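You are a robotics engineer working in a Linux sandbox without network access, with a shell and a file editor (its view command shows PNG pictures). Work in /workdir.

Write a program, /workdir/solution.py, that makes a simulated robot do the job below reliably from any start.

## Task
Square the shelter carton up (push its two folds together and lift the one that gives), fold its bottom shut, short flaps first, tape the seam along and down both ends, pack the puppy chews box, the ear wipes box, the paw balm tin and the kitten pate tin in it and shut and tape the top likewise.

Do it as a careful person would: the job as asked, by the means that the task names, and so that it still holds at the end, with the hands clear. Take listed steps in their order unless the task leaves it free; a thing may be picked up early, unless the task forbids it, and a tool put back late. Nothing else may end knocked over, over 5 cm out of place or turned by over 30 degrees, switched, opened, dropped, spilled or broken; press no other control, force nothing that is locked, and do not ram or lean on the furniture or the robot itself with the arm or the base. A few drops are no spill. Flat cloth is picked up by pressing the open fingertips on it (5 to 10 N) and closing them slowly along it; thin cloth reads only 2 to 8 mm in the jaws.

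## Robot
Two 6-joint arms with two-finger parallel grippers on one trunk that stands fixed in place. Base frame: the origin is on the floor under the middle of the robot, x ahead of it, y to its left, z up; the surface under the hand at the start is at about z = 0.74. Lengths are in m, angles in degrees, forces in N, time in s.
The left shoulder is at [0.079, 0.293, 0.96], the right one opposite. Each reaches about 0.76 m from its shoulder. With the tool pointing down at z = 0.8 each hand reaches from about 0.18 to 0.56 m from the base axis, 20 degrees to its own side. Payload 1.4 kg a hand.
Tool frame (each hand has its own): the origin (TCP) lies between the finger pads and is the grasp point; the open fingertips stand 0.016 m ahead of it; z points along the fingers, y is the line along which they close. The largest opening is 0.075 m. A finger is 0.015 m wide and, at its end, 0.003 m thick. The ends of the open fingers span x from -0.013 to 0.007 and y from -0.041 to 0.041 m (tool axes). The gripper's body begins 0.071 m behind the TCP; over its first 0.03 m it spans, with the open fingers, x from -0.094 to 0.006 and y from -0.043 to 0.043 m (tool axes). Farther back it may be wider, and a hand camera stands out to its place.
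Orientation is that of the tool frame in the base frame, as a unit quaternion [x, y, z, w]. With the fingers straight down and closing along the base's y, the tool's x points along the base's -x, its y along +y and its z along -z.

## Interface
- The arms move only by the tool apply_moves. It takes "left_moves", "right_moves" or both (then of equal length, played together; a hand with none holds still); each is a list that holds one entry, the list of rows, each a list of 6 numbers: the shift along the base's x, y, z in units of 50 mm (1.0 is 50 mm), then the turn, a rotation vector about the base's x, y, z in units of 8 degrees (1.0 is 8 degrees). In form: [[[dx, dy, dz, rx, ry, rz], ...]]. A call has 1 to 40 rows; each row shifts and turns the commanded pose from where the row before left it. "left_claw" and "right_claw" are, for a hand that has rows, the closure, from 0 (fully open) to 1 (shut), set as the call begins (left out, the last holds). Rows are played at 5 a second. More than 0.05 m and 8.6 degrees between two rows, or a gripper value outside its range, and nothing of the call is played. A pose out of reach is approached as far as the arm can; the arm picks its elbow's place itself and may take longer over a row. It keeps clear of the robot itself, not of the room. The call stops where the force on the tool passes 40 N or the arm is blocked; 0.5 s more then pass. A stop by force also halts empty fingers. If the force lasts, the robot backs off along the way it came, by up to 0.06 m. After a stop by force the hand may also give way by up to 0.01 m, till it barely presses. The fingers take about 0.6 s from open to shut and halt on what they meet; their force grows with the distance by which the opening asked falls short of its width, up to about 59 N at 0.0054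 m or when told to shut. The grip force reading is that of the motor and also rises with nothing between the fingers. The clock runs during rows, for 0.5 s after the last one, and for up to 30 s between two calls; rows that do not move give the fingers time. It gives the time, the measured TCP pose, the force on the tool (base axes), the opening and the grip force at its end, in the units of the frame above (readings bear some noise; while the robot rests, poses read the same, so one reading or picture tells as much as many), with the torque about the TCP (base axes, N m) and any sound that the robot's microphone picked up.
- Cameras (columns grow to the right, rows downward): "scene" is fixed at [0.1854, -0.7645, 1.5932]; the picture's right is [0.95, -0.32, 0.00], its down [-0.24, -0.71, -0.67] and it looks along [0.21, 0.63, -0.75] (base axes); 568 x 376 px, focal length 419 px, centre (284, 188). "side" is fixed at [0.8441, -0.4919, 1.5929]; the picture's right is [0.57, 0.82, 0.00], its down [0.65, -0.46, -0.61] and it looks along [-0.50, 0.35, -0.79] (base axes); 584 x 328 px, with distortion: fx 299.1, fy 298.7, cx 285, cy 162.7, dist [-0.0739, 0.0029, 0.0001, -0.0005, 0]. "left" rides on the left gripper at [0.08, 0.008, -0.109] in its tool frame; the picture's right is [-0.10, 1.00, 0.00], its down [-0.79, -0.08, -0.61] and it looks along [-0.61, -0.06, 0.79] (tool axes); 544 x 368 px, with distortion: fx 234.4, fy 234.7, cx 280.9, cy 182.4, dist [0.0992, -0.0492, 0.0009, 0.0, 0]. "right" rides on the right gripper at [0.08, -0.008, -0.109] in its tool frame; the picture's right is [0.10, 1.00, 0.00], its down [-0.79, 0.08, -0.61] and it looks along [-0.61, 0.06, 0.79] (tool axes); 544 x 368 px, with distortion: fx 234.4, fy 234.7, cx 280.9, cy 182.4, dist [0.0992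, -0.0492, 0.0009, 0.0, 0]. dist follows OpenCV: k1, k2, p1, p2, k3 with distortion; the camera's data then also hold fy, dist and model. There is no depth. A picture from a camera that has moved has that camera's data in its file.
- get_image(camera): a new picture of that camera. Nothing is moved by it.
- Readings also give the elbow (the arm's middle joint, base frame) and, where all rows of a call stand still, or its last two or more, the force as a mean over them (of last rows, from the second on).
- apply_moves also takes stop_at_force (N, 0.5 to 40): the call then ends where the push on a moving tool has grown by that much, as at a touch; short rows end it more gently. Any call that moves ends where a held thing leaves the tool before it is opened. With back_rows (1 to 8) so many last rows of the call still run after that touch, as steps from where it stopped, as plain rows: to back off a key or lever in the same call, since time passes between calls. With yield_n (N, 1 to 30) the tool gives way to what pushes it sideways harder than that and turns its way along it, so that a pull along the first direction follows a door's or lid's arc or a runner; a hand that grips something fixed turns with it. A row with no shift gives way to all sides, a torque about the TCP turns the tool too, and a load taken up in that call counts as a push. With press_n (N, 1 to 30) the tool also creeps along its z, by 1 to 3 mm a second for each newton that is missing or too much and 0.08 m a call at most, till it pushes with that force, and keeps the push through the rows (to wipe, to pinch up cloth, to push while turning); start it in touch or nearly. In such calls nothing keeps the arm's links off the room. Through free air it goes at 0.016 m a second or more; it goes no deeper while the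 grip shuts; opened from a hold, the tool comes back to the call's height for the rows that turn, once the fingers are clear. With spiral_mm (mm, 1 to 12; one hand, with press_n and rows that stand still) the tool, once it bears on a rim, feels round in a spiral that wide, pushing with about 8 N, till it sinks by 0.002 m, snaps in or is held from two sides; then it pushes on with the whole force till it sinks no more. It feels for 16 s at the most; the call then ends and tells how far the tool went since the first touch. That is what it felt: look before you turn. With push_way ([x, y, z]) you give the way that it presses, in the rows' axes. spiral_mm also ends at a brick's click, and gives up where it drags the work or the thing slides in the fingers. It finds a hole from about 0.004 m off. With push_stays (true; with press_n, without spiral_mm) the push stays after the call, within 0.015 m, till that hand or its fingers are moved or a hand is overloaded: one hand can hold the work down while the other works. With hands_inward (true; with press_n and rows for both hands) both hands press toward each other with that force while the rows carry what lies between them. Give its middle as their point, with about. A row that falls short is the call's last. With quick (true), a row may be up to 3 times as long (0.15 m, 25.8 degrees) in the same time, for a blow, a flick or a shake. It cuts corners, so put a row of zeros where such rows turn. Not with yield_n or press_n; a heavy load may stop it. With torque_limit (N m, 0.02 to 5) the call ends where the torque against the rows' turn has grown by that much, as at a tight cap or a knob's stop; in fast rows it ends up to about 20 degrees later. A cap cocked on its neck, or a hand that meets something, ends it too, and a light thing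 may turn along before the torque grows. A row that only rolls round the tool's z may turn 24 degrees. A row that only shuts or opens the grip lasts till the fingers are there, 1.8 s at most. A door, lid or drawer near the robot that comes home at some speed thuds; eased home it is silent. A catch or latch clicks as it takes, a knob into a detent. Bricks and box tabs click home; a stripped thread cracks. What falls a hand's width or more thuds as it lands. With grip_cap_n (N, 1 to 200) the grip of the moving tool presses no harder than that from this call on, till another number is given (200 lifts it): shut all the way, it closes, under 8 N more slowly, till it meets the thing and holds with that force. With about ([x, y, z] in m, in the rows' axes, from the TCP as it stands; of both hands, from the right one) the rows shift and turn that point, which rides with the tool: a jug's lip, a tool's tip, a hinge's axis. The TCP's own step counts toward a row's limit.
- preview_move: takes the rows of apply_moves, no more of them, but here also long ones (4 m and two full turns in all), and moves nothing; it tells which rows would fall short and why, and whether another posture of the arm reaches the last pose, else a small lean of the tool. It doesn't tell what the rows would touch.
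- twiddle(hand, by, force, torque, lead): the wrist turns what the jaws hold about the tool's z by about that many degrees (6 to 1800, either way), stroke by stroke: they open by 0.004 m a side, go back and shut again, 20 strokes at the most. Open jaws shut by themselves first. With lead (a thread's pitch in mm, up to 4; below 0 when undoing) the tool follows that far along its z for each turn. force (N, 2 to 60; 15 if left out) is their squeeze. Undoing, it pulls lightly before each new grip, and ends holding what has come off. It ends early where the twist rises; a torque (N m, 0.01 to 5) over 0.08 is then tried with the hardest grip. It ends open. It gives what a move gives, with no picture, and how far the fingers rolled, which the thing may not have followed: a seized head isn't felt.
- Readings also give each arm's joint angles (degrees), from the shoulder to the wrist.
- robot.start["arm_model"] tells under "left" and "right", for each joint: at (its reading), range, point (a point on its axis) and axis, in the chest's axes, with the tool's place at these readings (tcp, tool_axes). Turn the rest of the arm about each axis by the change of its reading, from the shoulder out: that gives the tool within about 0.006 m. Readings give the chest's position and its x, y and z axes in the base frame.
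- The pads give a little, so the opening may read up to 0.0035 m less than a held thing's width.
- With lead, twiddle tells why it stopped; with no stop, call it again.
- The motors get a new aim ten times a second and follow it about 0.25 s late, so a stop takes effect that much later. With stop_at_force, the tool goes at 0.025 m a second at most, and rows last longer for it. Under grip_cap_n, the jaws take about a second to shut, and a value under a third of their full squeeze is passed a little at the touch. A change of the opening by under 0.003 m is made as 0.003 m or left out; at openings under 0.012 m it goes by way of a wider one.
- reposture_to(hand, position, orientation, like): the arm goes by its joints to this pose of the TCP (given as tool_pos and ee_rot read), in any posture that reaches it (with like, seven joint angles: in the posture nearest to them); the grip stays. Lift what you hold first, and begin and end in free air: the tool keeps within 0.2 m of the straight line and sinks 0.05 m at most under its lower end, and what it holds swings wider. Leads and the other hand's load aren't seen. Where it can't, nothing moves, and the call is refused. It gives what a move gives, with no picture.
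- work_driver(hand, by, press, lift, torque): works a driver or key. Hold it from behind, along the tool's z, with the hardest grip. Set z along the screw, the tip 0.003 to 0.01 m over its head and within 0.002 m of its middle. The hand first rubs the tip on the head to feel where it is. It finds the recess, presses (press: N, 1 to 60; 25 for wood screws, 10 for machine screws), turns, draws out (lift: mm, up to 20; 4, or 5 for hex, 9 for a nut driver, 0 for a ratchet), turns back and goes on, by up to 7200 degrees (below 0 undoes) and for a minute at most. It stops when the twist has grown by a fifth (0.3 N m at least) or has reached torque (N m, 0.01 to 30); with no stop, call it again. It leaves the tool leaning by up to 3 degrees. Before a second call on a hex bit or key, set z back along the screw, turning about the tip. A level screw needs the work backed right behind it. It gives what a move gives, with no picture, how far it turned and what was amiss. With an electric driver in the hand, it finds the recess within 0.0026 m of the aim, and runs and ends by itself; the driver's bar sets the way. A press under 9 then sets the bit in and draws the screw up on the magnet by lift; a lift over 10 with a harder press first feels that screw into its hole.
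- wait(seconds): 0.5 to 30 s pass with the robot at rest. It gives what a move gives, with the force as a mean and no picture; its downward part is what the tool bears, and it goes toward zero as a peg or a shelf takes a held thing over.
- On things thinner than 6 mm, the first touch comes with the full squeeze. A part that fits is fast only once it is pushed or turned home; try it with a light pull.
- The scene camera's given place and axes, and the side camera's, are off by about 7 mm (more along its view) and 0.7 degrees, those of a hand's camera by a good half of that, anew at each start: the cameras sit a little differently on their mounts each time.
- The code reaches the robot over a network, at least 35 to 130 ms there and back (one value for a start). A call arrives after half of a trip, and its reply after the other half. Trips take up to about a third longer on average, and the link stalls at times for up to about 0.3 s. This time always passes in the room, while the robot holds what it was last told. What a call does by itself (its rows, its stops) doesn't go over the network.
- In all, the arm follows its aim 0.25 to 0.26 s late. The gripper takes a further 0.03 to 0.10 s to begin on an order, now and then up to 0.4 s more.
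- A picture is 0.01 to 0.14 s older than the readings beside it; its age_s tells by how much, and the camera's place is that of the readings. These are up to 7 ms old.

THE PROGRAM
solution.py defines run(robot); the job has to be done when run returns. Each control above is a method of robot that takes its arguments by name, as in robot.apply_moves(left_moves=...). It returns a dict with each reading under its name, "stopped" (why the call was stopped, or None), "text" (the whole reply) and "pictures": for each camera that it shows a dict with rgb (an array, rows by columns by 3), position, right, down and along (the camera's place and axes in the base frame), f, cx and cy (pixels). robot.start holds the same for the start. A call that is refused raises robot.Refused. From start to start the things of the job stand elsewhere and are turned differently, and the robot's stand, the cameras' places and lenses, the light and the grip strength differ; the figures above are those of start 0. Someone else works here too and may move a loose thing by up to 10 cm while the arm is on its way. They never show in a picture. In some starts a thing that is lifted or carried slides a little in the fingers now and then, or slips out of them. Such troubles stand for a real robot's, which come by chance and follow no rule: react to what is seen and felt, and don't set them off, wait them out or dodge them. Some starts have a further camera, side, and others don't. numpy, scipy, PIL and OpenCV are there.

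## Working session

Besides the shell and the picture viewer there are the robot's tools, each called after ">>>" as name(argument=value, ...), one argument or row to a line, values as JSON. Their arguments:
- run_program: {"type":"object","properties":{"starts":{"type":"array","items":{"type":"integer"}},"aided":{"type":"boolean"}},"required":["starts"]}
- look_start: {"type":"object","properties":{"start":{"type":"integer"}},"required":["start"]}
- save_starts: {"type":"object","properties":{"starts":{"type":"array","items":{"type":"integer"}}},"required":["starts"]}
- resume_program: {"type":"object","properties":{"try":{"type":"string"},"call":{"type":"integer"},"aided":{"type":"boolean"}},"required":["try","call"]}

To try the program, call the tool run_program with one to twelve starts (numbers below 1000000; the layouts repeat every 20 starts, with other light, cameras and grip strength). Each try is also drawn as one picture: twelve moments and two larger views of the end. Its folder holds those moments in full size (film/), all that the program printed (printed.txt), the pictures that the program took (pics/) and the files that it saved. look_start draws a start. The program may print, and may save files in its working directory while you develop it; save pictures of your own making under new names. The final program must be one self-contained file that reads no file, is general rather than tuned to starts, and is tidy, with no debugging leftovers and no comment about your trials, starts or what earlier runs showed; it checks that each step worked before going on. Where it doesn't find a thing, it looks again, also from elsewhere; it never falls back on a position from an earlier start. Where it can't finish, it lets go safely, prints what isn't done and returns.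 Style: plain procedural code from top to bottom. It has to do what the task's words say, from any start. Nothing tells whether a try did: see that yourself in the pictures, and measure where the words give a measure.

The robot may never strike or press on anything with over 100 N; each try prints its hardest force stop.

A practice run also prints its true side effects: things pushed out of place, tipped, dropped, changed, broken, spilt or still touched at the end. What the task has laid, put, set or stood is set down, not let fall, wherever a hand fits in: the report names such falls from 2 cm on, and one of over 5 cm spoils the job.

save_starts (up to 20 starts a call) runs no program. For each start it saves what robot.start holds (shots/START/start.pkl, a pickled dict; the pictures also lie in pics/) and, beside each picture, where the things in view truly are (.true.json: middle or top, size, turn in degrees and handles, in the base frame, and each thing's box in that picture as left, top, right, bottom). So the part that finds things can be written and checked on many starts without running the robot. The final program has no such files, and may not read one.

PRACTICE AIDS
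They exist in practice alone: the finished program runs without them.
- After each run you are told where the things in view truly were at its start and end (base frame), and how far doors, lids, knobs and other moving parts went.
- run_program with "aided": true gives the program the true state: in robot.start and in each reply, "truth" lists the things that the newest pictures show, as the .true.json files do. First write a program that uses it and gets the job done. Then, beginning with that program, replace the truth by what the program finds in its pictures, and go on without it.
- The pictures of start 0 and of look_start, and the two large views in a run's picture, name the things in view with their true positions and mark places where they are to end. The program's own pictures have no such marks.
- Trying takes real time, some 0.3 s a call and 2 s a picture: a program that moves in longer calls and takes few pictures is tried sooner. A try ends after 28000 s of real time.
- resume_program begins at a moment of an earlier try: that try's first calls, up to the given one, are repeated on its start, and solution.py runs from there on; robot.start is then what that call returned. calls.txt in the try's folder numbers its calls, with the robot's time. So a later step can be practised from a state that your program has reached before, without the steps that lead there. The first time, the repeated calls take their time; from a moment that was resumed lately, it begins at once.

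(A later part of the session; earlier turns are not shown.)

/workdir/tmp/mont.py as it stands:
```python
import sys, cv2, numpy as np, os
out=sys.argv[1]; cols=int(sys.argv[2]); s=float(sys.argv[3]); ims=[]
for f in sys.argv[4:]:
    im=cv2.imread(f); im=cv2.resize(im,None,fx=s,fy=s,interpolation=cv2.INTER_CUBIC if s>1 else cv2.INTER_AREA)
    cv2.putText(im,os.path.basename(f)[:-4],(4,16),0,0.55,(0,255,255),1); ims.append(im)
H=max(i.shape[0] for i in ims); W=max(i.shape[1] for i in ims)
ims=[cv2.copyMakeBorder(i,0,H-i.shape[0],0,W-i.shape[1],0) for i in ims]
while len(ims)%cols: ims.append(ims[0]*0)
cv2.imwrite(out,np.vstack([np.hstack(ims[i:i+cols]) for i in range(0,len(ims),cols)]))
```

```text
truly, parts that move: shelter carton left wall turns from 90 (shut) to 0 (open) degrees: 2 at the start, 2 to 135 on the way, 87.4 at the end; shelter carton left bottom flap turns from 90 (shut) to 0 (open) degrees: 0 at the start, 0 to 155.1 on the way, 98.8 at the end; shelter carton front bottom flap turns from 90 (shut) to 0 (open) degrees: 0 at the start, -1.5 to 0 on the way, -1.5 at the end; shelter carton left top flap turns from 90 (shut) to 0 (open) degrees: 0 at the start, 0 to 0 on the way, 0 at the end; shelter carton front top flap turns from 90 (shut) to 0 (open) degrees: 0 at the start, 0 to 3.2 on the way, 0.9 at the end; shelter carton back wall turns from 90 (shut) to 0 (open) degrees: 178 at the start, 45 to 178 on the way, 92.6 at the end; shelter carton back bottom flap turns from 90 (shut) to 0 (open) degrees: 0 at the start, -1.5 to 0 on the way, -1.5 at the end; shelter carton back top flap turns from 90 (shut) to 0 (open) degrees: 0 at the start, -0.4 to 0.1 on the way, 0.1 at the end
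Stopped: the short flaps do not stay folded. Not done: fold the short bottom flaps, fold the long bottom flaps, turn the seam toward the gun, tape the bottom, lay the carton on its side, stand the carton upright, pack the puppy chews box, pack the ear wipes box, pack the paw balm tin, pack the kitten pate tin, fold the short top flaps, fold the long top flaps, turn the seam toward the gun, tape the top, put the tape gun back.

start 506: the program ran to its end; ended at 1178 s after 537 calls; force stops 0; side effects: none; picture: runs/098_start506/film.png
truly, at the start (base frame, m): shelter carton middle [0.301, -0.112, 0.742], turned -93.0 degrees; puppy chews box middle [0.237, 0.051, 0.757], turned 89.0 degrees; shelter carton inside top [0.257, -0.11, 0.818], turned -93.0 degrees; ear wipes box middle [0.4, 0.222, 0.753], turned -54.0 degrees; paw balm tin middle [0.203, 0.237, 0.755], turned -23.0 degrees; kitten pate tin middle [0.334, 0.127, 0.757], turned 6.0 degrees; shelter carton left bottom flap middle [0.218, -0.073, 0.748], turned to 0.0 degrees (shut 90.0, open 0.0); shelter carton left wall middle [0.303, -0.077, 0.748], turned to 2.0 degrees (shut 90.0, open 0.0); shelter carton front bottom flap middle [0.213, -0.108, 0.742], turned to 0.0 degrees (shut 90.0, open 0.0); shelter carton left top flap middle [0.388, -0.081, 0.748], turned to 0.0 degrees (shut 90.0, open 0.0); shelter carton front top flap middle [0.39, -0.116, 0.742], turned to 0.0 degrees (shut 90.0, open 0.0); shelter carton back bottom flap middle [0.205, -0.257, 0.751], turned to 0.0 degrees (shut 90.0, open 0.0); shelter carton back wall middle [0.294, -0.261, 0.751], turned to 178.0 degrees (shut 90.0, open 0.0); treat tube middle [0.355, 0.356, 0.781], turned -86.0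 degrees; shelter carton back top flap middle [0.383, -0.266, 0.751], turned to 0.0 degrees (shut 90.0, open 0.0); treat tube middle [0.246, 0.366, 0.781], turned -89.0 degrees
truly, at the end (base frame, m): shelter carton middle [0.413, -0.169, 0.792], turned -60.0 degrees; puppy chews box middle [0.357, -0.138, 0.764], turned 26.0 degrees; shelter carton inside top [0.346, -0.208, 0.748], turned -60.0 degrees; kitten pate tin middle [0.348, -0.243, 0.764], turned -143.0 degrees; shelter carton left top flap middle [0.31, -0.144, 0.839], turned to 90.8 degrees (shut 90.0, open 0.0); shelter carton left wall middle [0.291, -0.111, 0.792], turned to 89.5 degrees (shut 90.0, open 0.0); shelter carton back top flap middle [0.313, -0.228, 0.843], turned to 90.4 degrees (shut 90.0, open 0.0); shelter carton front top flap middle [0.38, -0.188, 0.843], turned to 90.4 degrees (shut 90.0, open 0.0); shelter carton left bottom flap middle [0.31, -0.144, 0.745], turned to 89.7 degrees (shut 90.0, open 0.0); shelter carton back wall middle [0.28, -0.247, 0.792], turned to 90.5 degrees (shut 90.0, open 0.0); shelter carton right top flap middle [0.383, -0.272, 0.838], turned to 91.3 degrees (shut 90.0, open 0.0); shelter carton back bottom flap middle [0.313, -0.228, 0.742], turned to 90.0 degrees (shut 90.0, open 0.0); shelter carton right wall middle [0.402, -0.305, 0.792], turned to 89.5 degrees (shut 90.0, open 0.0); red tape gun middle [0.324, -0.441, 0.769], turned 7.0 degrees; wiring chart middle [0.614, -0.069, 0.873], turned 88.0 degrees
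truly, parts that move: shelter carton left bottom flap turns from 90 (shut) to 0 (open) degrees: 0 at the start, 0 to 157.8 on the way, 89.7 at the end; shelter carton left wall turns from 90 (shut) to 0 (open) degrees: 2 at the start, 2 to 135 on the way, 89.5 at the end; shelter carton front bottom flap turns from 90 (shut) to 0 (open) degrees: 0 at the start, 0 to 90.4 on the way, 90.1 at the end; shelter carton left top flap turns from 90 (shut) to 0 (open) degrees: 0 at the start, -1 to 138.6 on the way, 90.8 at the end; shelter carton front top flap turns from 90 (shut) to 0 (open) degrees: 0 at the start, -1.6 to 90.4 on the way, 90.4 at the end; shelter carton back bottom flap turns from 90 (shut) to 0 (open) degrees: 0 at the start, 0 to 90.3 on the way, 90 at the end; shelter carton back wall turns from 90 (shut) to 0 (open) degrees: 178 at the start, 45 to 178 on the way, 90.5 at the end; shelter carton back top flap turns from 90 (shut) to 0 (open) degrees: 0 at the start, 0 to 90.5 on the way, 90.4 at the end

start 507: the program ran to its end; ended at 1187 s after 558 calls; force stops 0; side effects: none; picture: runs/098_start507/film.png
truly, at the start (base frame, m): shelter carton middle [0.516, -0.138, 0.742], turned -97.0 degrees; puppy chews box middle [0.479, 0.075, 0.757], turned -114.0 degrees; shelter carton inside top [0.472, -0.133, 0.818], turned -97.0 degrees; ear wipes box middle [0.486, 0.164, 0.753], turned -105.0 degrees; paw balm tin middle [0.602, 0.156, 0.755], turned -83.0 degrees; kitten pate tin middle [0.584, 0.04, 0.757], turned 65.0 degrees; shelter carton front bottom flap middle [0.428, -0.128, 0.742], turned to 0.0 degrees (shut 90.0, open 0.0); shelter carton left bottom flap middle [0.436, -0.094, 0.748], turned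 to 0.0 degrees (shut 90.0, open 0.0); shelter carton back bottom flap middle [0.411, -0.277, 0.751], turned to 0.0 degrees (shut 90.0, open 0.0); shelter carton right bottom flap middle [0.411, -0.312, 0.744], turned to -0.0 degrees (shut 90.0, open 0.0); treat tube middle [0.49, 0.347, 0.781], turned -90.0 degrees; shelter carton left wall middle [0.52, -0.103, 0.748], turned to 2.0 degrees (shut 90.0, open 0.0); shelter carton back wall middle [0.499, -0.287, 0.751], turned to 178.0 degrees (shut 90.0, open 0.0); shelter carton right wall middle [0.495, -0.322, 0.744], turned to 2.0 degrees (shut 90.0, open 0.0); keeper cap middle [0.519, 0.486, 0.749], turned -100.0 degrees; shelter carton left top flap middle [0.605, -0.113, 0.748], turned to 0.0 degrees (shut 90.0, open 0.0)
truly, at the end (base frame, m): shelter carton middle [0.545, -0.147, 0.792], turned -52.0 degrees; puppy chews box middle [0.486, -0.132, 0.764], turned 33.0 degrees; shelter carton inside top [0.485, -0.194, 0.748], turned -52.0 degrees; ear wipes box middle [0.547, -0.198, 0.76], turned -143.0 degrees; paw balm tin middle [0.439, -0.183, 0.762], turned -35.0 degrees; kitten pate tin middle [0.493, -0.239, 0.764], turned -44.0 degrees; shelter carton left top flap middle [0.44, -0.137, 0.839], turned to 90.0 degrees (shut 90.0, open 0.0); shelter carton left wall middle [0.416, -0.107, 0.792], turned to 89.2 degrees (shut 90.0, open 0.0); shelter carton back top flap middle [0.456, -0.22, 0.843], turned to 90.3 degrees (shut 90.0, open 0.0); shelter carton front top flap middle [0.515, -0.17, 0.843], turned to 90.3 degrees (shut 90.0, open 0.0); shelter carton left bottom flap middle [0.44, -0.137, 0.745], turned to 89.7 degrees (shut 90.0, open 0.0); shelter carton back wall middle [0.426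, -0.243, 0.792], turned to 90.8 degrees (shut 90.0, open 0.0); shelter carton back bottom flap middle [0.456, -0.22, 0.742], turned to 90.0 degrees (shut 90.0, open 0.0); shelter carton right wall middle [0.555, -0.283, 0.792], turned to 89.2 degrees (shut 90.0, open 0.0); shelter carton right bottom flap middle [0.531, -0.253, 0.745], turned to 89.7 degrees (shut 90.0, open 0.0); red tape gun middle [0.547, -0.489, 0.769], turned 1.0 degrees
truly, parts that move: shelter carton front bottom flap turns from 90 (shut) to 0 (open) degrees: 0 at the start, -1.5 to 90.3 on the way, 90 at the end; shelter carton left bottom flap turns from 90 (shut) to 0 (open) degrees: 0 at the start, 0 to 156.2 on the way, 89.7 at the end; shelter carton back bottom flap turns from 90 (shut) to 0 (open) degrees: 0 at the start, -1.5 to 90.3 on the way, 90 at the end; shelter carton right bottom flap turns from 90 (shut) to 0 (open) degrees: -0 at the start, -0 to 155.2 on the way, 89.7 at the end; shelter carton left wall turns from 90 (shut) to 0 (open) degrees: 2 at the start, 2 to 124.8 on the way, 89.2 at the end; shelter carton back wall turns from 90 (shut) to 0 (open) degrees: 178 at the start, 55.2 to 178 on the way, 90.8 at the end; shelter carton right wall turns from 90 (shut) to 0 (open) degrees: 2 at the start, 2 to 124.8 on the way, 89.2 at the end; shelter carton left top flap turns from 90 (shut) to 0 (open) degrees: 0 at the start, -1.4 to 138.7 on the way, 90 at the end

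start 508: the program ran to its end; ended at 1218 s after 530 calls; force stops 0; side effects: none; picture: runs/098_start508/film.png
truly, at the start (base frame, m): shelter carton middle [0.333, -0.142, 0.742], turned -89.0 degrees; puppy chews box middle [0.199, 0.058, 0.757], turned 163.0 degrees; shelter carton inside top [0.288, -0.143, 0.818], turned -89.0 degrees; ear wipes box middle [0.359, 0.176, 0.753], turned 116.0 degrees; paw balm tin middle [0.311, 0.051, 0.755], turned -9.0 degrees; kitten pate tin middle [0.407, 0.045, 0.757], turned -16.0 degrees; shelter carton back wall middle [0.336, -0.292, 0.751], turned to 178.0 degrees (shut 90.0, open 0.0); shelter carton back top flap middle [0.425, -0.29, 0.751], turned to 0.0 degrees (shut 90.0, open 0.0); shelter carton back bottom flap middle [0.247, -0.294, 0.751], turned to 0.0 degrees (shut 90.0, open 0.0); treat tube middle [0.322, 0.353, 0.781], turned -82.0 degrees; shelter carton front top flap middle [0.422, -0.141, 0.742], turned to 0.0 degrees (shut 90.0, open 0.0); treat tube middle [0.212, 0.355, 0.781], turned -85.0 degrees; shelter carton left wall middle [0.332, -0.107, 0.748], turned to 2.0 degrees (shut 90.0, open 0.0); shelter carton left top flap middle [0.417, -0.106, 0.748], turned to 0.0 degrees (shut 90.0, open 0.0); shelter carton front bottom flap middle [0.244, -0.144, 0.742], turned to 0.0 degrees (shut 90.0, open 0.0); keeper cap middle [0.231, 0.496, 0.749], turned -95.0 degrees
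truly, at the end (base frame, m): shelter carton middle [0.432, -0.173, 0.792], turned -60.0 degrees; puppy chews box middle [0.372, -0.149, 0.764], turned 24.0 degrees; shelter carton inside top [0.366, -0.211, 0.748], turned -60.0 degrees; ear wipes box middle [0.42, -0.227, 0.76], turned 35.0 degrees; paw balm tin middle [0.315, -0.187, 0.762], turned 98.0 degrees; kitten pate tin middle [0.357, -0.242, 0.763], turned 69.0 degrees; shelter carton left top flap middle [0.329, -0.148, 0.839], turned to 90.0 degrees (shut 90.0, open 0.0); shelter carton left wall middle [0.309, -0.115, 0.792], turned to 89.7 degrees (shut 90.0, open 0.0); shelter carton back top flap middle [0.332, -0.231, 0.843], turned to 90.3 degrees (shut 90.0, open 0.0); shelter carton front top flap middle [0.399, -0.192, 0.843], turned to 90.3 degrees (shut 90.0, open 0.0); shelter carton left bottom flap middle [0.329, -0.148, 0.745], turned to 89.7 degrees (shut 90.0, open 0.0); shelter carton back wall middle [0.299, -0.25, 0.792], turned to 90.3 degrees (shut 90.0, open 0.0); shelter carton back bottom flap middle [0.332, -0.231, 0.742], turned to 90.0 degrees (shut 90.0, open 0.0); shelter carton front bottom flap middle [0.399, -0.192, 0.742], turned to 90.0 degrees (shut 90.0, open 0.0); red tape gun middle [0.344, -0.491, 0.769], turned 21.0 degrees; wiring chart middle [0.61, -0.052, 0.873], turned 91.0 degrees
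truly, parts that move: shelter carton back wall turns from 90 (shut) to 0 (open) degrees: 178 at the start, 45 to 178 on the way, 90.3 at the end; shelter carton back top flap turns from 90 (shut) to 0 (open) degrees: 0 at the start, -0.1 to 90.4 on the way, 90.3 at the end; shelter carton back bottom flap turns from 90 (shut) to 0 (open) degrees: 0 at the start, 0 to 90.4 on the way, 90 at the end; shelter carton front top flap turns from 90 (shut) to 0 (open) degrees: 0 at the start, -1.5 to 90.4 on the way, 90.3 at the end; shelter carton left wall turns from 90 (shut) to 0 (open) degrees: 2 at the start, 2 to 135 on the way, 89.7 at the end; shelter carton left top flap turns from 90 (shut) to 0 (open) degrees: 0 at the start, -4.6 to 138.7 on the way, 90 at the end; shelter carton front bottom flap turns from 90 (shut) to 0 (open) degrees: 0 at the start, 0 to 90.4 on the way, 90 at the end; shelter carton left bottom flap turns from 90 (shut) to 0 (open) degrees: 0 at the start, 0 to 154.3 on the way, 89.7 at the end

start 509: the program ran to its end; ended at 1129 s after 512 calls; force stops 0; side effects: none; picture: runs/098_start509/film.png
truly, at the start (base frame, m): puppy chews box middle [0.471, 0.225, 0.757], turned 22.0 degrees; shelter carton inside top [0.461, -0.051, 0.818], turned -108.0 degrees; ear wipes box middle [0.618, 0.245, 0.753], turned 81.0 degrees; paw balm tin middle [0.383, 0.169, 0.755], turned -66.0 degrees; kitten pate tin middle [0.621, 0.147, 0.757], turned -138.0 degrees; shelter carton back bottom flap middle [0.372, -0.18, 0.751], turned to 0.0 degrees (shut 90.0, open 0.0); shelter carton front bottom flap middle [0.419, -0.037, 0.742], turned to 0.0 degrees (shut 90.0, open 0.0); shelter carton right bottom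 flap middle [0.365, -0.214, 0.744], turned to -0.0 degrees (shut 90.0, open 0.0); shelter carton left bottom flap middle [0.433, -0.005, 0.748], turned to 0.0 degrees (shut 90.0, open 0.0); treat tube middle [0.381, 0.375, 0.781], turned -83.0 degrees; shelter carton back wall middle [0.456, -0.207, 0.751], turned to 178.0 degrees (shut 90.0, open 0.0); shelter carton right wall middle [0.445, -0.241, 0.744], turned to 2.0 degrees (shut 90.0, open 0.0); shelter carton left wall middle [0.514, -0.032, 0.748], turned to 2.0 degrees (shut 90.0, open 0.0); treat tube middle [0.491, 0.378, 0.781], turned -80.0 degrees; shelter carton back top flap middle [0.541, -0.235, 0.751], turned to 0.0 degrees (shut 90.0, open 0.0); shelter carton right top flap middle [0.526, -0.267, 0.744], turned to -0.0 degrees (shut 90.0, open 0.0)
truly, at the end (base frame, m): shelter carton middle [0.501, -0.132, 0.792], turned -50.0 degrees; ear wipes box middle [0.497, -0.181, 0.76], turned 45.0 degrees; paw balm tin middle [0.403, -0.175, 0.761], turned -12.0 degrees; kitten pate tin middle [0.459, -0.239, 0.764], turned -92.0 degrees; shelter carton left top flap middle [0.395, -0.125, 0.839], turned to 90.0 degrees (shut 90.0, open 0.0); shelter carton left wall middle [0.371, -0.096, 0.792], turned to 89.7 degrees (shut 90.0, open 0.0); shelter carton back top flap middle [0.413, -0.207, 0.843], turned to 90.3 degrees (shut 90.0, open 0.0); shelter carton front top flap middle [0.472, -0.157, 0.843], turned to 90.3 degrees (shut 90.0, open 0.0); shelter carton left bottom flap middle [0.395, -0.125, 0.745], turned to 89.7 degrees (shut 90.0, open 0.0); shelter carton back wall middle [0.383, -0.231, 0.792], turned to 90.3 degrees (shut 90.0, open 0.0); shelter carton right top flap middle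 [0.489, -0.238, 0.839], turned to 90.0 degrees (shut 90.0, open 0.0); shelter carton back bottom flap middle [0.413, -0.207, 0.742], turned to 90.0 degrees (shut 90.0, open 0.0); shelter carton front bottom flap middle [0.472, -0.157, 0.742], turned to 90.0 degrees (shut 90.0, open 0.0); shelter carton right wall middle [0.514, -0.268, 0.792], turned to 89.7 degrees (shut 90.0, open 0.0); red tape gun middle [0.533, -0.464, 0.769], turned 7.0 degrees
truly, parts that move: shelter carton back bottom flap turns from 90 (shut) to 0 (open) degrees: 0 at the start, -1.1 to 90.3 on the way, 90 at the end; shelter carton front bottom flap turns from 90 (shut) to 0 (open) degrees: 0 at the start, -0.6 to 90.4 on the way, 90 at the end; shelter carton right bottom flap turns from 90 (shut) to 0 (open) degrees: -0 at the start, -0 to 154.5 on the way, 89.7 at the end; shelter carton left bottom flap turns from 90 (shut) to 0 (open) degrees: 0 at the start, 0 to 155.9 on the way, 89.7 at the end; shelter carton back wall turns from 90 (shut) to 0 (open) degrees: 178 at the start, 45 to 178 on the way, 90.3 at the end; shelter carton right wall turns from 90 (shut) to 0 (open) degrees: 2 at the start, 2 to 90.4 on the way, 89.7 at the end; shelter carton left wall turns from 90 (shut) to 0 (open) degrees: 2 at the start, 2 to 135 on the way, 89.7 at the end; shelter carton back top flap turns from 90 (shut) to 0 (open) degrees: 0 at the start, -0.5 to 90.3 on the way, 90.3 at the end

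start 510: the program ran to its end; ended at 1094 s after 503 calls; force stops 0; side effects: none; picture: runs/098_start510/film.png
truly, at the start (base frame, m): shelter carton middle [0.384, -0.157, 0.742], turned -81.0 degrees; puppy chews box middle [0.389, 0.061, 0.757], turned 21.0 degrees; shelter carton inside top [0.34, -0.164, 0.818], turned -81.0 degrees; ear wipes box middle [0.523, 0.121, 0.753], turned 15.0 degrees; paw balm tin middle [0.397, 0.189, 0.755], turned -70.0 degrees; kitten pate tin middle [0.554, -0.003, 0.757], turned -165.0 degrees; shelter carton front bottom flap middle [0.297, -0.171, 0.742], turned to 0.0 degrees (shut 90.0, open 0.0); shelter carton left bottom flap middle [0.295, -0.135, 0.748], turned to 0.0 degrees (shut 90.0, open 0.0); shelter carton back bottom flap middle [0.319, -0.319, 0.751], turned to 0.0 degrees (shut 90.0, open 0.0); shelter carton left wall middle [0.379, -0.122, 0.748], turned to 2.0 degrees (shut 90.0, open 0.0); shelter carton back wall middle [0.407, -0.305, 0.751], turned to 178.0 degrees (shut 90.0, open 0.0); shelter carton right bottom flap middle [0.328, -0.353, 0.744], turned to -0.0 degrees (shut 90.0, open 0.0); shelter carton right wall middle [0.412, -0.34, 0.744], turned to 2.0 degrees (shut 90.0, open 0.0); shelter carton front top flap middle [0.472, -0.144, 0.742], turned to 0.0 degrees (shut 90.0, open 0.0); shelter carton left top flap middle [0.463, -0.11, 0.748], turned to 0.0 degrees (shut 90.0, open 0.0); shelter carton back top flap middle [0.495, -0.292, 0.751], turned to 0.0 degrees (shut 90.0, open 0.0)
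truly, at the end (base frame, m): shelter carton middle [0.475, -0.14, 0.792], turned -53.0 degrees; puppy chews box middle [0.418, -0.122, 0.764], turned -147.0 degrees; shelter carton inside top [0.413, -0.186, 0.748], turned -53.0 degrees; ear wipes box middle [0.468, -0.185, 0.76], turned -143.0 degrees; paw balm tin middle [0.37, -0.174, 0.762], turned 178.0 degrees; kitten pate tin middle [0.415, -0.219, 0.763], turned 50.0 degrees; shelter carton left top flap middle [0.37, -0.128, 0.839], turned to 90.0 degrees (shut 90.0, open 0.0); shelter carton left wall middle [0.346, -0.098, 0.792], turned to 89.3 degrees (shut 90.0, open 0.0); shelter carton back top flap middle [0.383, -0.211, 0.843], turned to 90.3 degrees (shut 90.0, open 0.0); shelter carton front top flap middle [0.444, -0.163, 0.843], turned to 90.3 degrees (shut 90.0, open 0.0); shelter carton left bottom flap middle [0.37, -0.128, 0.745], turned to 89.7 degrees (shut 90.0, open 0.0); shelter carton back wall middle [0.353, -0.234, 0.792], turned to 90.7 degrees (shut 90.0, open 0.0); shelter carton right top flap middle [0.457, -0.246, 0.839], turned to 90.0 degrees (shut 90.0, open 0.0); shelter carton back bottom flap middle [0.383, -0.211, 0.742], turned to 90.0 degrees (shut 90.0, open 0.0); shelter carton front bottom flap middle [0.444, -0.163, 0.742], turned to 90.0 degrees (shut 90.0, open 0.0); shelter carton right wall middle [0.481, -0.277, 0.792], turned to 89.3 degrees (shut 90.0, open 0.0)
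truly, parts that move: shelter carton front bottom flap turns from 90 (shut) to 0 (open) degrees: 0 at the start, -0.9 to 90.4 on the way, 90 at the end; shelter carton left bottom flap turns from 90 (shut) to 0 (open) degrees: 0 at the start, 0 to 155.5 on the way, 89.7 at the end; shelter carton back bottom flap turns from 90 (shut) to 0 (open) degrees: 0 at the start, -1.2 to 90.3 on the way, 90 at the end; shelter carton left wall turns from 90 (shut) to 0 (open) degrees: 2 at the start, 2 to 135 on the way, 89.3 at the end; shelter carton back wall turns from 90 (shut) to 0 (open) degrees: 178 at the start, 45 to 178 on the way, 90.7 at the end; shelter carton right bottom flap turns from 90 (shut) to 0 (open) degrees: -0 at the start, -0 to 154.3 on the way, 89.7 at the end; shelter carton right wall turns from 90 (shut) to 0 (open) degrees: 2 at the start, 2 to 135 on the way, 89.3 at the end; shelter carton front top flap turns from 90 (shut) to 0 (open) degrees: 0 at the start, -0.2 to 90.3 on the way, 90.3 at the end

start 511: the program ran to its end; ended at 1083 s after 509 calls; force stops 0; side effects: none; picture: runs/098_start511/film.png
truly, at the start (base frame, m): shelter carton middle [0.423, -0.143, 0.742], turned -91.0 degrees; puppy chews box middle [0.387, 0.04, 0.757], turned -53.0 degrees; shelter carton inside top [0.379, -0.142, 0.818], turned -91.0 degrees; ear wipes box middle [0.555, 0.145, 0.753], turned 108.0 degrees; paw balm tin middle [0.421, 0.171, 0.755], turned 9.0 degrees; kitten pate tin middle [0.517, 0.038, 0.757], turned -133.0 degrees; shelter carton front bottom flap middle [0.334, -0.141, 0.742], turned to 0.0 degrees (shut 90.0, open 0.0); shelter carton left bottom flap middle [0.339, -0.106, 0.748],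 turned to 0.0 degrees (shut 90.0, open 0.0); shelter carton left wall middle [0.424, -0.108, 0.748], turned to 2.0 degrees (shut 90.0, open 0.0); shelter carton back bottom flap middle [0.331, -0.291, 0.751], turned to 0.0 degrees (shut 90.0, open 0.0); shelter carton back wall middle [0.42, -0.293, 0.751], turned to 178.0 degrees (shut 90.0, open 0.0); shelter carton right bottom flap middle [0.334, -0.326, 0.744], turned to -0.0 degrees (shut 90.0, open 0.0); shelter carton left top flap middle [0.509, -0.109, 0.748], turned to 0.0 degrees (shut 90.0, open 0.0); shelter carton front top flap middle [0.512, -0.145, 0.742], turned to 0.0 degrees (shut 90.0, open 0.0); shelter carton right wall middle [0.419, -0.328, 0.744], turned to 2.0 degrees (shut 90.0, open 0.0); shelter carton back top flap middle [0.509, -0.295, 0.751], turned to 0.0 degrees (shut 90.0, open 0.0)
truly, at the end (base frame, m): shelter carton middle [0.474, -0.141, 0.792], turned -53.0 degrees; puppy chews box middle [0.416, -0.121, 0.764], turned -147.0 degrees; shelter carton inside top [0.413, -0.187, 0.748], turned -53.0 degrees; ear wipes box middle [0.473, -0.195, 0.76], turned 37.0 degrees; paw balm tin middle [0.365, -0.172, 0.762], turned 79.0 degrees; kitten pate tin middle [0.412, -0.219, 0.763], turned 85.0 degrees; shelter carton left top flap middle [0.369, -0.129, 0.839], turned to 90.4 degrees (shut 90.0, open 0.0); shelter carton left wall middle [0.345, -0.099, 0.792], turned to 89.6 degrees (shut 90.0, open 0.0); shelter carton back top flap middle [0.383, -0.211, 0.843], turned to 90.3 degrees (shut 90.0, open 0.0); shelter carton front top flap middle [0.444, -0.164, 0.843], turned to 90.4 degrees (shut 90.0, open 0.0); shelter carton left bottom flap middle [0.369, -0.129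, 0.745], turned to 89.7 degrees (shut 90.0, open 0.0); shelter carton back wall middle [0.352, -0.235, 0.792], turned to 90.4 degrees (shut 90.0, open 0.0); shelter carton right top flap middle [0.458, -0.246, 0.839], turned to 90.7 degrees (shut 90.0, open 0.0); shelter carton back bottom flap middle [0.383, -0.211, 0.742], turned to 90.0 degrees (shut 90.0, open 0.0); shelter carton front bottom flap middle [0.444, -0.164, 0.742], turned to 90.0 degrees (shut 90.0, open 0.0); shelter carton right wall middle [0.481, -0.277, 0.792], turned to 89.6 degrees (shut 90.0, open 0.0)
truly, parts that move: shelter carton front bottom flap turns from 90 (shut) to 0 (open) degrees: 0 at the start, 0 to 90.3 on the way, 90 at the end; shelter carton left bottom flap turns from 90 (shut) to 0 (open) degrees: 0 at the start, 0 to 154.7 on the way, 89.7 at the end; shelter carton left wall turns from 90 (shut) to 0 (open) degrees: 2 at the start, 2 to 135 on the way, 89.6 at the end; shelter carton back bottom flap turns from 90 (shut) to 0 (open) degrees: 0 at the start, 0 to 90.3 on the way, 90 at the end; shelter carton back wall turns from 90 (shut) to 0 (open) degrees: 178 at the start, 45 to 178 on the way, 90.4 at the end; shelter carton right bottom flap turns from 90 (shut) to 0 (open) degrees: -0 at the start, -0 to 154.5 on the way, 89.7 at the end; shelter carton left top flap turns from 90 (shut) to 0 (open) degrees: 0 at the start, -1.4 to 138.6 on the way, 90.4 at the end; shelter carton front top flap turns from 90 (shut) to 0 (open) degrees: 0 at the start, -0.6 to 90.4 on the way, 90.4 at the end
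```

```bash
cd /workdir; grep -n "^def fold_short_flaps" -B42 -A26 src/i_carton.py; ls runs/098_start505/pics | grep png | tail -14 | tr '\n' ' '; python3 tmp/mont.py tmp/m.png 3 0.8 $(ls runs/098_start505/pics/*.png | tail -6)
```

```text
342-    return with_flaps(carton, short=85.0 if through else 45.0)
343-
344-
345-def approach_long_flaps(steps):
346-    """Takes each hand to its long flap, turned as suits all these steps; returns the function that gives their poses."""
347-    carton = STATE['carton']
348-    along, across = seam_axes(carton)
349-
350-    def poses(hand, fold, force, reach=0.062, clear=0.0, style=None):
351-        forward, slant = style or styles[hand]
352-        inward = SIDE[hand] * across
353-        R = frame(-Z + SIDE[hand] * tan(slant) * along + forward * across, -across)
354-        hinge = carton['middle'] - HALF_WIDTH * inward + HALF_HEIGHT * Z
355-        return on_flap(hand, hinge, inward, fold, reach, clear + np.interp(fold, (0, 60, 90), (0.014, 0.004, 0.001)), R, force)
356-
357-    styles = {hand: choose(itertools.product((0.55, 0.4, 0.7), (36, 44, 52)),
358-                           lambda style: ease(hand, [poses(hand, *step, style=style) for step in steps], things=things_about()),
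359-                           'fold the long flaps') for hand in SIDE}
360-    approach(poses, *steps[0])
361-    return poses
362-
363-
364-def spread_long_flaps():
365-    """Bends both long flaps a little outward, so that the short ones pass between them."""
366-    spread = [(0, 0, 0.1, -0.06), (0, 0, 0.055, -0.06), (-17, -4, 0.055, -0.036)]
367-    together(approach_long_flaps(spread), spread + spread[1::-1], step=0.008)
368-    look_at_carton(with_flaps(STATE['carton'], long=-3.0))
369-
370-
371-def push_long_flaps():
372-    """Creases both long flaps at once, unless they catch on the short ones; they spring back about half way."""
373-    carton = STATE['carton']
374-    first = min(0, *carton[upper_end(carton)][:2])
375-    push = [(first, 0, 0.1, 0.01), (first, 0, 0.062, 0.01), (0, 0), (6, 2), (15, 5), (30, 6), (45, 6), (60, 6), (75, 6), (90, 6)]
376-    poses = approach_long_flaps(push)
377-    if together(poses, push[:7], step=0.008) and (fingertip('right') - fingertip('left')) @ seam_axes(carton)[1] < 0.125:
378-        together(poses, push[7:], step=0.008, pause=5)
379-        together(poses, [(70, 2), (50, 0)], step=0.01)
380-    together(poses, [(35, 0), (15, 0), (10, 0, 0.1)], step=0.01)
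381-    return with_flaps(dict(carton, shear=89.0), long=44.0)
382-
383-
384:def fold_short_flaps():
385-    for _ in range(3):
386-        before = STATE['carton']
387-        carton = look_at_carton(push_short_flaps(*{'bottom': (160, 2), 'top': (148, 15)}[upper_end(before)]), before)
388-        if carton[upper_end(carton)][2:].min() > 65:
389-            return
390-        if carton[upper_end(carton)][2:].min() < 30:
391-            spread_long_flaps()
392-    raise Failed('the short flaps do not stay folded')
393-
394-
395-def fold_long_flaps():
396-    for _ in range(3):
397-        before = STATE['carton']
398-        carton = look_at_carton(push_long_flaps(), before)
399-        if carton[upper_end(carton)][:2].min() > 35:
400-            return
401-        if carton[upper_end(carton)][:2].max() < 15:
402-            fold_short_flaps()
403-    raise Failed('the long flaps do not stay folded')
182_left.png 183_scene.png 186_scene.png 189_right.png 191_left.png 192_scene.png 195_scene.png 200_right.png 203_left.png 204_scene.png 207_scene.png 210_right.png 212_left.png 213_scene.png 
```

```bash
cd /workdir && grep -n "^def look_at_carton" -B32 -A26 src/f_look.py; grep -n "^def fit_carton" -B48 -A36 src/*.py | cut -d- -f3- | cut -c1-170
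```

```text
133-        return np.concatenate([outline_misfit(pic, shape, match) for pic, match in zip(pics, matches)]) * 4 / reach
134-
135-    x = np.zeros(8)
136-    for reach in (28, 18, 12, 8, 5, 4):
137-        matches = [match_outline(pic, panels(changed(x)), reach) for pic in pics]
138-        x = solve(misfit, x, spread, 2, trust=0.2)
139-    carton = changed(x)
140-    return carton, (4 + np.sum(np.abs(misfit(x)) < 2)) / (8 + sum(len(outline(pic, panels(carton))[0]) for pic in pics))
141-
142-
143-def card_covered(pics, carton):
144-    """By how much card outweighs all else in those parts of the pictures that this carton would cover."""
145-    total = 0
146-    for pic in pics:
147-        rows, columns = np.indices(pic['warm'].shape)[:, ::5, ::5].reshape(2, -1)
148-        sights = rays(pic, np.column_stack([columns, rows]))
149-        lengths = box_hits(pic['eye'][0], sights, panels(carton))
150-        covered = np.isfinite(lengths)
151-        covered[covered] = ~robot_before(pic, sights[covered], lengths[covered])
152-        total += np.sign(pic['warm'][rows, columns][covered] - 0.35).sum()
153-    return total
154-
155-
156-def relocated(pics, guess):
157-    """The guess put where the pictures show most card."""
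158-    middles, axes, halves = panels(guess)
159-    corners = np.vstack([block(half) @ part + middle - guess['middle'] for middle, part, half in zip(middles, axes, halves)])
160-    card, seen = top_view(pics, guess['middle'][2] - TABLE, 'card')
161-    place, swing = best_place((card ** 2 - 0.3) * (seen > 0) * on_work_strip(GRID, -0.05), [corners], range(-60, 61, 5), 0.02)
162-    return grounded(dict(guess, middle=place, axes=swing @ guess['axes']))
163-
164-
165:def look_at_carton(*guesses):
166-    """Looks at the carton from both ends and notes it as the best fit of these guesses has it."""
167-    guesses, pics = guesses or [STATE['carton']], []
168-    STATE['carton'], middle, slew = guesses[0], guesses[0]['middle'], max(0, heading(guesses[0]))
169-    for attempt in range(2):
170-        for hand in sorted(SIDE, key=lambda hand: SIDE[hand] * (tool(hand)[0] - middle)[1]):
171-            pics += look_from(hand, middle, around(middle, SIDE[hand] * (110 + 35 * attempt) + slew, 48 + 12 * attempt, 0.37))
172-        pics += photograph('scene')
173-        fits = [fit_carton(pics, guess) for guess in guesses]
174-        if max(share for _, share in fits) < 0.6:
175-            fits += [fit_carton(pics, relocated(pics, guess)) for guess in guesses]
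176-        fits = [carton for carton, share in fits if share > 0.55 - 0.1 * attempt]
177-        if fits:
178-            STATE['carton'], STATE['last look'] = max(fits, key=lambda carton: card_covered(pics, carton)), pics
179-            return STATE['carton']
180-    raise Failed('the carton is not recognised')
181-
182-
183-def shift_between(carton, other):
184-    return max(np.linalg.norm(carton['middle'] - other['middle']), 0.14 * abs(sin(heading(carton) - heading(other))))
185-
186-
187-def check_carton(tolerance=0.01):
188-    """Makes sure by the fixed camera that the carton still stands where it is noted, unless that view has just proved misleading."""
189-    if not STATE.pop('false alarm', False):
190-        seen, share = fit_carton(photograph('scene'), STATE['carton'])
191-        if share < 0.3 or shift_between(seen, STATE['carton']) > tolerance:
    for hand, across in (('right', -0.25), ('right', 0.0), ('left', 0.2), ('left', 0.4)):
        rest(OTHER[hand])
        target = middle + across * leftward
        pics += look_from(hand, target, around(target, bearing_to(hand, target), 80, 0.4))
    if not spot(pics + photograph(*fixed_cameras()), name, middle + 0.1 * leftward, 0.55):
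        raise Failed(f'the {name} is not found')


def look_at(name):
    """Takes a fresh look at a thing on the table and at the goods round it; if need be, or if it fell, from elsewhere too."""
    views, fallen = [], name in STATE['fallen']
    for aside in (0, 70, -70):
        target = STATE['things'][name][0]
        hand = 'left' if target[1] > 0.05 else 'right'
        if target[1] > -0.4:
            rest(OTHER[hand])
        eyes = around(target, bearing_to(hand, target) + aside, 75 - abs(aside) / 4, 0.32 if name == GUN else 0.27)
        views += look_from(hand, target, eyes, claw=0)
        for other, (place, _) in STATE['things'].items():
            if other not in (name, GUN) and visible(views[-1], drum(0.03, [0], place)).all():
                spot(views[-1:], other, place, 0.14, least=0.7)
        share = spot(views if fallen else views[-1:], name, target, 0.32 if name == GUN else 0.16)
        if share > 0.6 - 0.1 * fallen and np.linalg.norm(STATE['things'][name][0] - target) < 0.05 and (len(views) == 3 or not fallen):
            return
    search(name)


def seam_axes(carton):
    """The level directions along the carton to its right end, and across it away from the robot."""
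    return carton['axes'][:, 0], np.cross(Z, carton['axes'][:, 0])


def heading(carton):
    across = seam_axes(carton)[1]
    return atan(across[1], across[0])


def upper_end(carton):
    return 'top' if carton['axes'][2, 1] > 0.5 else 'bottom'


def grounded(carton, lift=0.0):
    """The carton with its lowest point this far above the table."""
    middles, axes, halves = panels(carton)
    lowest = (middles[:, 2] - (np.abs(axes[:, :, 2]) * halves).sum(1)).min()
    return dict(carton, middle=carton['middle'] + (TABLE + lift - lowest) * Z)


src/f_look.py:123:def fit_carton(pics, guess):
    """Fits the carton's place, its shear and its upper flaps to its outline; also tells what share of the outline agrees."""
    end = upper_end(guess)
    spread = np.r_[0.03, 0.03, 10, 0.3 if guess['shear'] < 5 else 6, [2 + 13 * abs(guess['axes'][2, 1])] * 4]

    def changed(x):
        return grounded(shifted(guess, x) | {'shear': guess['shear'] + x[3], end: guess[end] + x[4:]})

    def misfit(x):
        shape = panels(changed(x))
        return np.concatenate([outline_misfit(pic, shape, match) for pic, match in zip(pics, matches)]) * 4 / reach

    x = np.zeros(8)
    for reach in (28, 18, 12, 8, 5, 4):
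        matches = [match_outline(pic, panels(changed(x)), reach) for pic in pics]
        x = solve(misfit, x, spread, 2, trust=0.2)
    carton = changed(x)
    return carton, (4 + np.sum(np.abs(misfit(x)) < 2)) / (8 + sum(len(outline(pic, panels(carton))[0]) for pic in pics))


def card_covered(pics, carton):
    """By how much card outweighs all else in those parts of the pictures that this carton would cover."""
    total = 0
    for pic in pics:
        rows, columns = np.indices(pic['warm'].shape)[:, ::5, ::5].reshape(2, -1)
        sights = rays(pic, np.column_stack([columns, rows]))
        lengths = box_hits(pic['eye'][0], sights, panels(carton))
        covered = np.isfinite(lengths)
        covered[covered] = ~robot_before(pic, sights[covered], lengths[covered])
        total += np.sign(pic['warm'][rows, columns][covered] - 0.35).sum()
    return total


def relocated(pics, guess):
    """The guess put where the pictures show most card."""
    middles, axes, halves = panels(guess)
    corners = np.vstack([block(half) @ part + middle - guess['middle'] for middle, part, half in zip(middles, axes, halves)])
```

View /workdir/tmp/m.png

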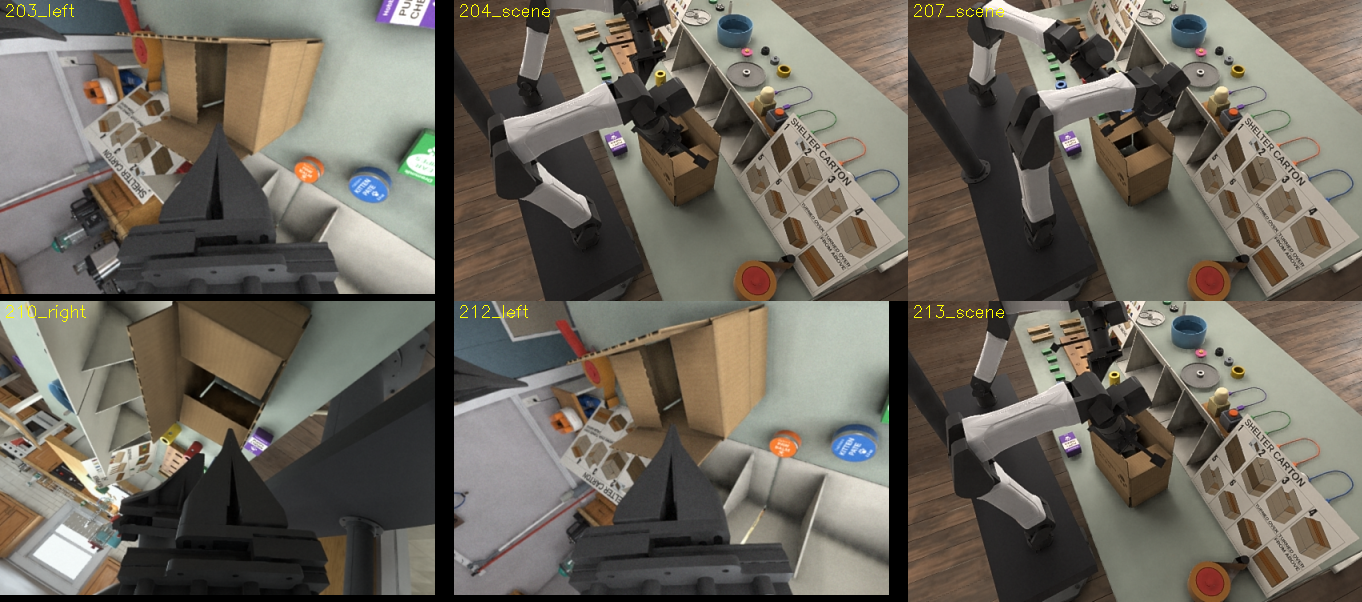

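```bash
cd /workdir && ls runs/098_start505; cat runs/098_start505/pics/210_right.json; head -c 900 runs/098_start505/calls.txt; grep -n "^def outline" -A62 src/c_see.py | cut -d- -f2- | head -75
```

```text
calls.txt
film
film.png
pics
printed.txt
solution.py
{"position": [0.3447, -0.402, 1.1465], "right": [-0.8384, -0.2921, -0.4602], "down": [-0.545, 0.4604, 0.7007], "along": [0.0071, 0.8383, -0.5452], "f": 234.4, "cx": 280.9, "cy": 182.4, "fy": 234.7, "dist": [0.0992, -0.0492, 0.0009, 0.0, 0], "model": "radial", "age_s": 0.033}1 4.0 s apply_moves
2 5.8 s apply_moves
3 12.2 s apply_moves
4 12.3 s get_image
5 14.4 s apply_moves
6 14.5 s get_image
7 17.6 s apply_moves
8 17.8 s get_image
9 20.8 s apply_moves
10 21.0 s get_image
11 23.6 s apply_moves
12 23.8 s get_image
13 25.7 s apply_moves
14 25.8 s get_image
15 27.3 s apply_moves
16 27.4 s get_image
17 29.7 s apply_moves
18 29.9 s get_image
19 35.0 s apply_moves
20 36.7 s apply_moves
21 41.8 s apply_moves
22 41.9 s get_image
23 45.4 s apply_moves
24 45.5 s get_image
25 47.8 s apply_moves
26 47.9 s get_image
27 50.6 s apply_moves
28 50.8 s get_image
29 57.5 s apply_moves
30 57.6 s get_image
31 59.1 s apply_moves
32 59.2 s get_image
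33 61.1 s apply_moves
34 61.2 s get_image
35 64.7 s apply_moves
36 64.9 s get_image
37 69.2 s apply_moves
38 69.3 s get_image
39 69.5 s get_image
40 87.4 s apply_moves
41 87.6 s get_image
42 92.7 s apply_moves
43 92.8 s get_image
44 94198:def outline(pic, shape):
    """The marks that lie on the carton's outline in this picture, with their pixels and outward normals."""
    marks = MARKS[visible(pic, mark_points(shape, MARKS))]
    points, panel = mark_points(shape, marks), marks[:, 0].astype(int)
    pixels = project(pic, points)
    if not len(marks):
        return marks, pixels, pixels
    run = project(pic, points + 0.001 * shape[1][panel, marks[:, 4].astype(int)]) - pixels
    normals = unit(run[:, ::-1] * [1, -1] + 1e-9)
    normals *= np.sign(((pixels - project(pic, 0.99 * points + 0.01 * shape[0][panel])) * normals).sum(1))[:, None]
    free = np.ones(len(marks), bool)
    for beyond in (0.2, 2.0, 4.0):
        free &= np.isinf(box_hits(pic['eye'][0], rays(pic, pixels + beyond * normals), shape))
    return marks[free], pixels[free], normals[free]


def match_outline(pic, shape, reach):
    """Like outline, but with the pixels, within reach, at which the card's colour really ends."""
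    marks, pixels, normals = outline(pic, shape)
    if not len(marks):
        return marks, pixels, normals
    steps = np.arange(-reach - 3, reach + 3.1, 0.5)
    warm = sample(pic['warm'], pixels[:, None] + steps[:, None] * normals[:, None]) - 0.53
    inner, here, after, outer = warm[:, :-12], warm[:, 6:-6], warm[:, 7:-5], warm[:, 12:]
    level = (inner + outer) / 2
    crosses = (here >= level) & (after < level) & (np.abs(inner) < 0.15) & (outer < -0.3)
    places = steps[6:-6] + 0.5 * (here - level) / np.maximum(here - after, 1e-6)
    nearest = np.where(crosses, np.abs(places), np.inf).argmin(1)
    found = crosses.any(1)
    return marks[found], (pixels + places[np.arange(len(marks)), nearest, None] * normals)[found], normals[found]


230:def outline_misfit(pic, shape, match):
    marks, pixels, normals = match
    return ((project(pic, mark_points(shape, marks)) - pixels) * normals).sum(1)


def shifted(carton, change):
    """The carton shifted on the table and turned about its middle."""
    return dict(carton, middle=carton['middle'] + [change[0], change[1], 0], axes=turn(change[2] * Z) @ carton['axes'])
```

```bash
cd /workdir && sed -n '/^def on_flap/,/short=85.0/p' src/i_carton.py; sed -n '/^def together/,/^def [b-z]/p' src/i_carton.py | head -40; python3 build.py 6
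```

```text
def on_flap(hand, hinge, inward, fold, reach, clear, R, force):
    """The fingertips on the outside of an upper flap that is folded this far."""
    along, push = cos(fold) * Z + sin(fold) * inward, cos(fold) * inward - sin(fold) * Z
    return touch(hand, hinge + reach * along - (CARD + clear) * push, R, force * push)


def with_flaps(carton, long=None, short=None):
    flaps = carton[upper_end(carton)]
    return carton | {upper_end(carton): np.r_[flaps[:2] if long is None else [long] * 2, flaps[2:] if short is None else [short] * 2]}


def push_short_flaps(deepest, seconds):
    """Pushes both short flaps in at once, unless they catch, and holds them far down for a while, so that they spring back to about level.

    The push begins with the side of the fingers, which does not slide on the card."""
    carton = STATE['carton']
    along, across = seam_axes(carton)
    outward = carton['axes'] @ [sin(carton['shear']), 0, -cos(carton['shear'])]

    def poses(hand, fold, force, clear=0.0, style=None):
        forward, last_roll = style or styles[hand]
        tilt, roll = np.interp(fold, (110, 135, 165), (37, 30, 12)), np.interp(fold, (30, 75), (65, last_roll))
        inward = SIDE[hand] * outward
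        R = frame(-cos(tilt) * Z + sin(tilt) * inward + forward * across, -cos(roll) * inward - sin(roll) * across)
        hinge = carton['middle'] - SIDE[hand] * HALF_LENGTH * along + (HALF_HEIGHT - CARD) * Z + (0.08 * forward - 0.024) * across * min(1, fold / 75)
        return on_flap(hand, hinge, inward, fold, 0.055, clear + np.interp(fold, (0, 60, 90, 150), (0.005, 0.001, 0.002, 0.006)), R, force)

    push = [(0, 0), (5, 1.5)] + [(fold, 3.5) for fold in range(15, deepest, 15)] + [(deepest, 4)]
    walls = things_about() + carton_boxes()[:6]
    styles = {hand: choose(itertools.product((0.15, 0.3, 0.0, 0.45, -0.15, 0.6), (27, 11, 42)),
                           lambda style: ease(hand, [poses(hand, fold, force, style=style) for fold, force in push[::-2] + [(0, 0)]], things=walls),
                           'fold the short flaps') for hand in SIDE}
    approach(poses, 0, 0, 0.03)
    if not together(poses, push[:4], step=0.008) or (fingertip('right') - fingertip('left')) @ along > 2 * HALF_LENGTH - 0.005:
        together(poses, [(0, 0), (0, 0, 0.02)], step=0.012)
        return carton
    through = together(poses, push[4:], step=0.008, pause=5 * seconds)
    together(poses, [(fold, 0) for fold in (135, 110, 90, 70, 50, 20)], step=0.012)
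    return with_flaps(carton, short=85.0 if through else 45.0)
def together(poses, steps, **options):
    """Moves both hands through the poses that a function gives for each hand and step."""
    return move({hand: [poses(hand, *step) for step in steps] for hand in SIDE}, **options)


def approach(poses, *step):
    """Takes both hands, shut, through free air to their poses for a step on the carton."""
    if ball_gap(body('left', *poses('left', *step)), body('right', *tool('right'))) < 0.05:
        rest('right')
    for hand in SIDE:
        travel(hand, poses(hand, *step), claw=1)
    check_carton()


def fold_contacts(carton):
```

>>> run_program(
  starts=[505],
  aided=true,
)

```text
start 505: the program ran to its end; ended at 311 s after 160 calls; force stops 0; side effects: none; picture: runs/099_start505/film.png
truly, at the start (base frame, m): shelter carton middle [0.391, -0.176, 0.742], turned -95.0 degrees; puppy chews box middle [0.329, 0.032, 0.757], turned 178.0 degrees; shelter carton inside top [0.347, -0.172, 0.818], turned -95.0 degrees; ear wipes box middle [0.45, 0.142, 0.753], turned -89.0 degrees; paw balm tin middle [0.562, 0.003, 0.755], turned 87.0 degrees; kitten pate tin middle [0.532, 0.102, 0.757], turned 172.0 degrees; keeper cap middle [0.372, 0.438, 0.749], turned -102.0 degrees; shelter carton left wall middle [0.394, -0.141, 0.748], turned to 2.0 degrees (shut 90.0, open 0.0); shelter carton left bottom flap middle [0.31, -0.134, 0.748], turned to 0.0 degrees (shut 90.0, open 0.0); shelter carton front bottom flap middle [0.303, -0.169, 0.742], turned to 0.0 degrees (shut 90.0, open 0.0); shelter carton left top flap middle [0.479, -0.149, 0.748], turned to 0.0 degrees (shut 90.0, open 0.0); shelter carton front top flap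 middle [0.48, -0.184, 0.742], turned to 0.0 degrees (shut 90.0, open 0.0); treat tube middle [0.337, 0.3, 0.781], turned -92.0 degrees; shelter carton back wall middle [0.378, -0.326, 0.751], turned to 178.0 degrees (shut 90.0, open 0.0); shelter carton back bottom flap middle [0.29, -0.318, 0.751], turned to 0.0 degrees (shut 90.0, open 0.0); spinner base middle [0.518, 0.531, 0.756], turned -95.0 degrees
truly, at the end (base frame, m): shelter carton middle [0.333, -0.166, 0.866], turned -90.0 degrees; puppy chews box middle [0.321, 0.038, 0.757], turned 106.0 degrees; shelter carton inside top [0.41, -0.166, 0.911], turned -90.0 degrees; ear wipes box middle [0.45, 0.142, 0.753], turned -89.0 degrees; paw balm tin middle [0.562, 0.003, 0.755], turned 87.0 degrees; kitten pate tin middle [0.532, 0.102, 0.757], turned 172.0 degrees; shelter carton left bottom flap middle [0.409, -0.095, 0.915], turned to 87.3 degrees (shut 90.0, open 0.0); shelter carton front bottom flap middle [0.333, -0.166, 0.955], turned to 0.1 degrees (shut 90.0, open 0.0); shelter carton right bottom flap middle [0.41, -0.242, 0.915], turned to 87.6 degrees (shut 90.0, open 0.0); shelter carton left wall middle [0.41, -0.057, 0.866], turned to 88.3 degrees (shut 90.0, open 0.0); shelter carton back bottom flap middle [0.487, -0.171, 0.955], turned to 0.0 degrees (shut 90.0, open 0.0); shelter carton right wall middle [0.409, -0.28, 0.866], turned to 88.3 degrees (shut 90.0, open 0.0); shelter carton back wall middle [0.487, -0.171, 0.866], turned to 91.7 degrees (shut 90.0, open 0.0); shelter carton left top flap middle [0.41, -0.057, 0.782], turned to 0.0 degrees (shut 90.0, open 0.0); shelter carton right top flap middle [0.409, -0.28, 0.782], turned to -0.0 degrees (shut 90.0, open 0.0); shelter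 carton front top flap middle [0.334, -0.166, 0.778], turned to 2.0 degrees (shut 90.0, open 0.0)
truly, parts that move: shelter carton left wall turns from 90 (shut) to 0 (open) degrees: 2 at the start, 2 to 135 on the way, 88.3 at the end; shelter carton left bottom flap turns from 90 (shut) to 0 (open) degrees: 0 at the start, 0 to 154.5 on the way, 87.3 at the end; shelter carton front bottom flap turns from 90 (shut) to 0 (open) degrees: 0 at the start, 0 to 0.1 on the way, 0.1 at the end; shelter carton left top flap turns from 90 (shut) to 0 (open) degrees: 0 at the start, 0 to 0 on the way, 0 at the end; shelter carton front top flap turns from 90 (shut) to 0 (open) degrees: 0 at the start, 0 to 2.9 on the way, 2 at the end; shelter carton back wall turns from 90 (shut) to 0 (open) degrees: 178 at the start, 45 to 178 on the way, 91.7 at the end; shelter carton back bottom flap turns from 90 (shut) to 0 (open) degrees: 0 at the start, 0 to 0 on the way, 0 at the end; shelter carton back top flap turns from 90 (shut) to 0 (open) degrees: 0 at the start, -0.5 to 0 on the way, -0.5 at the end
```

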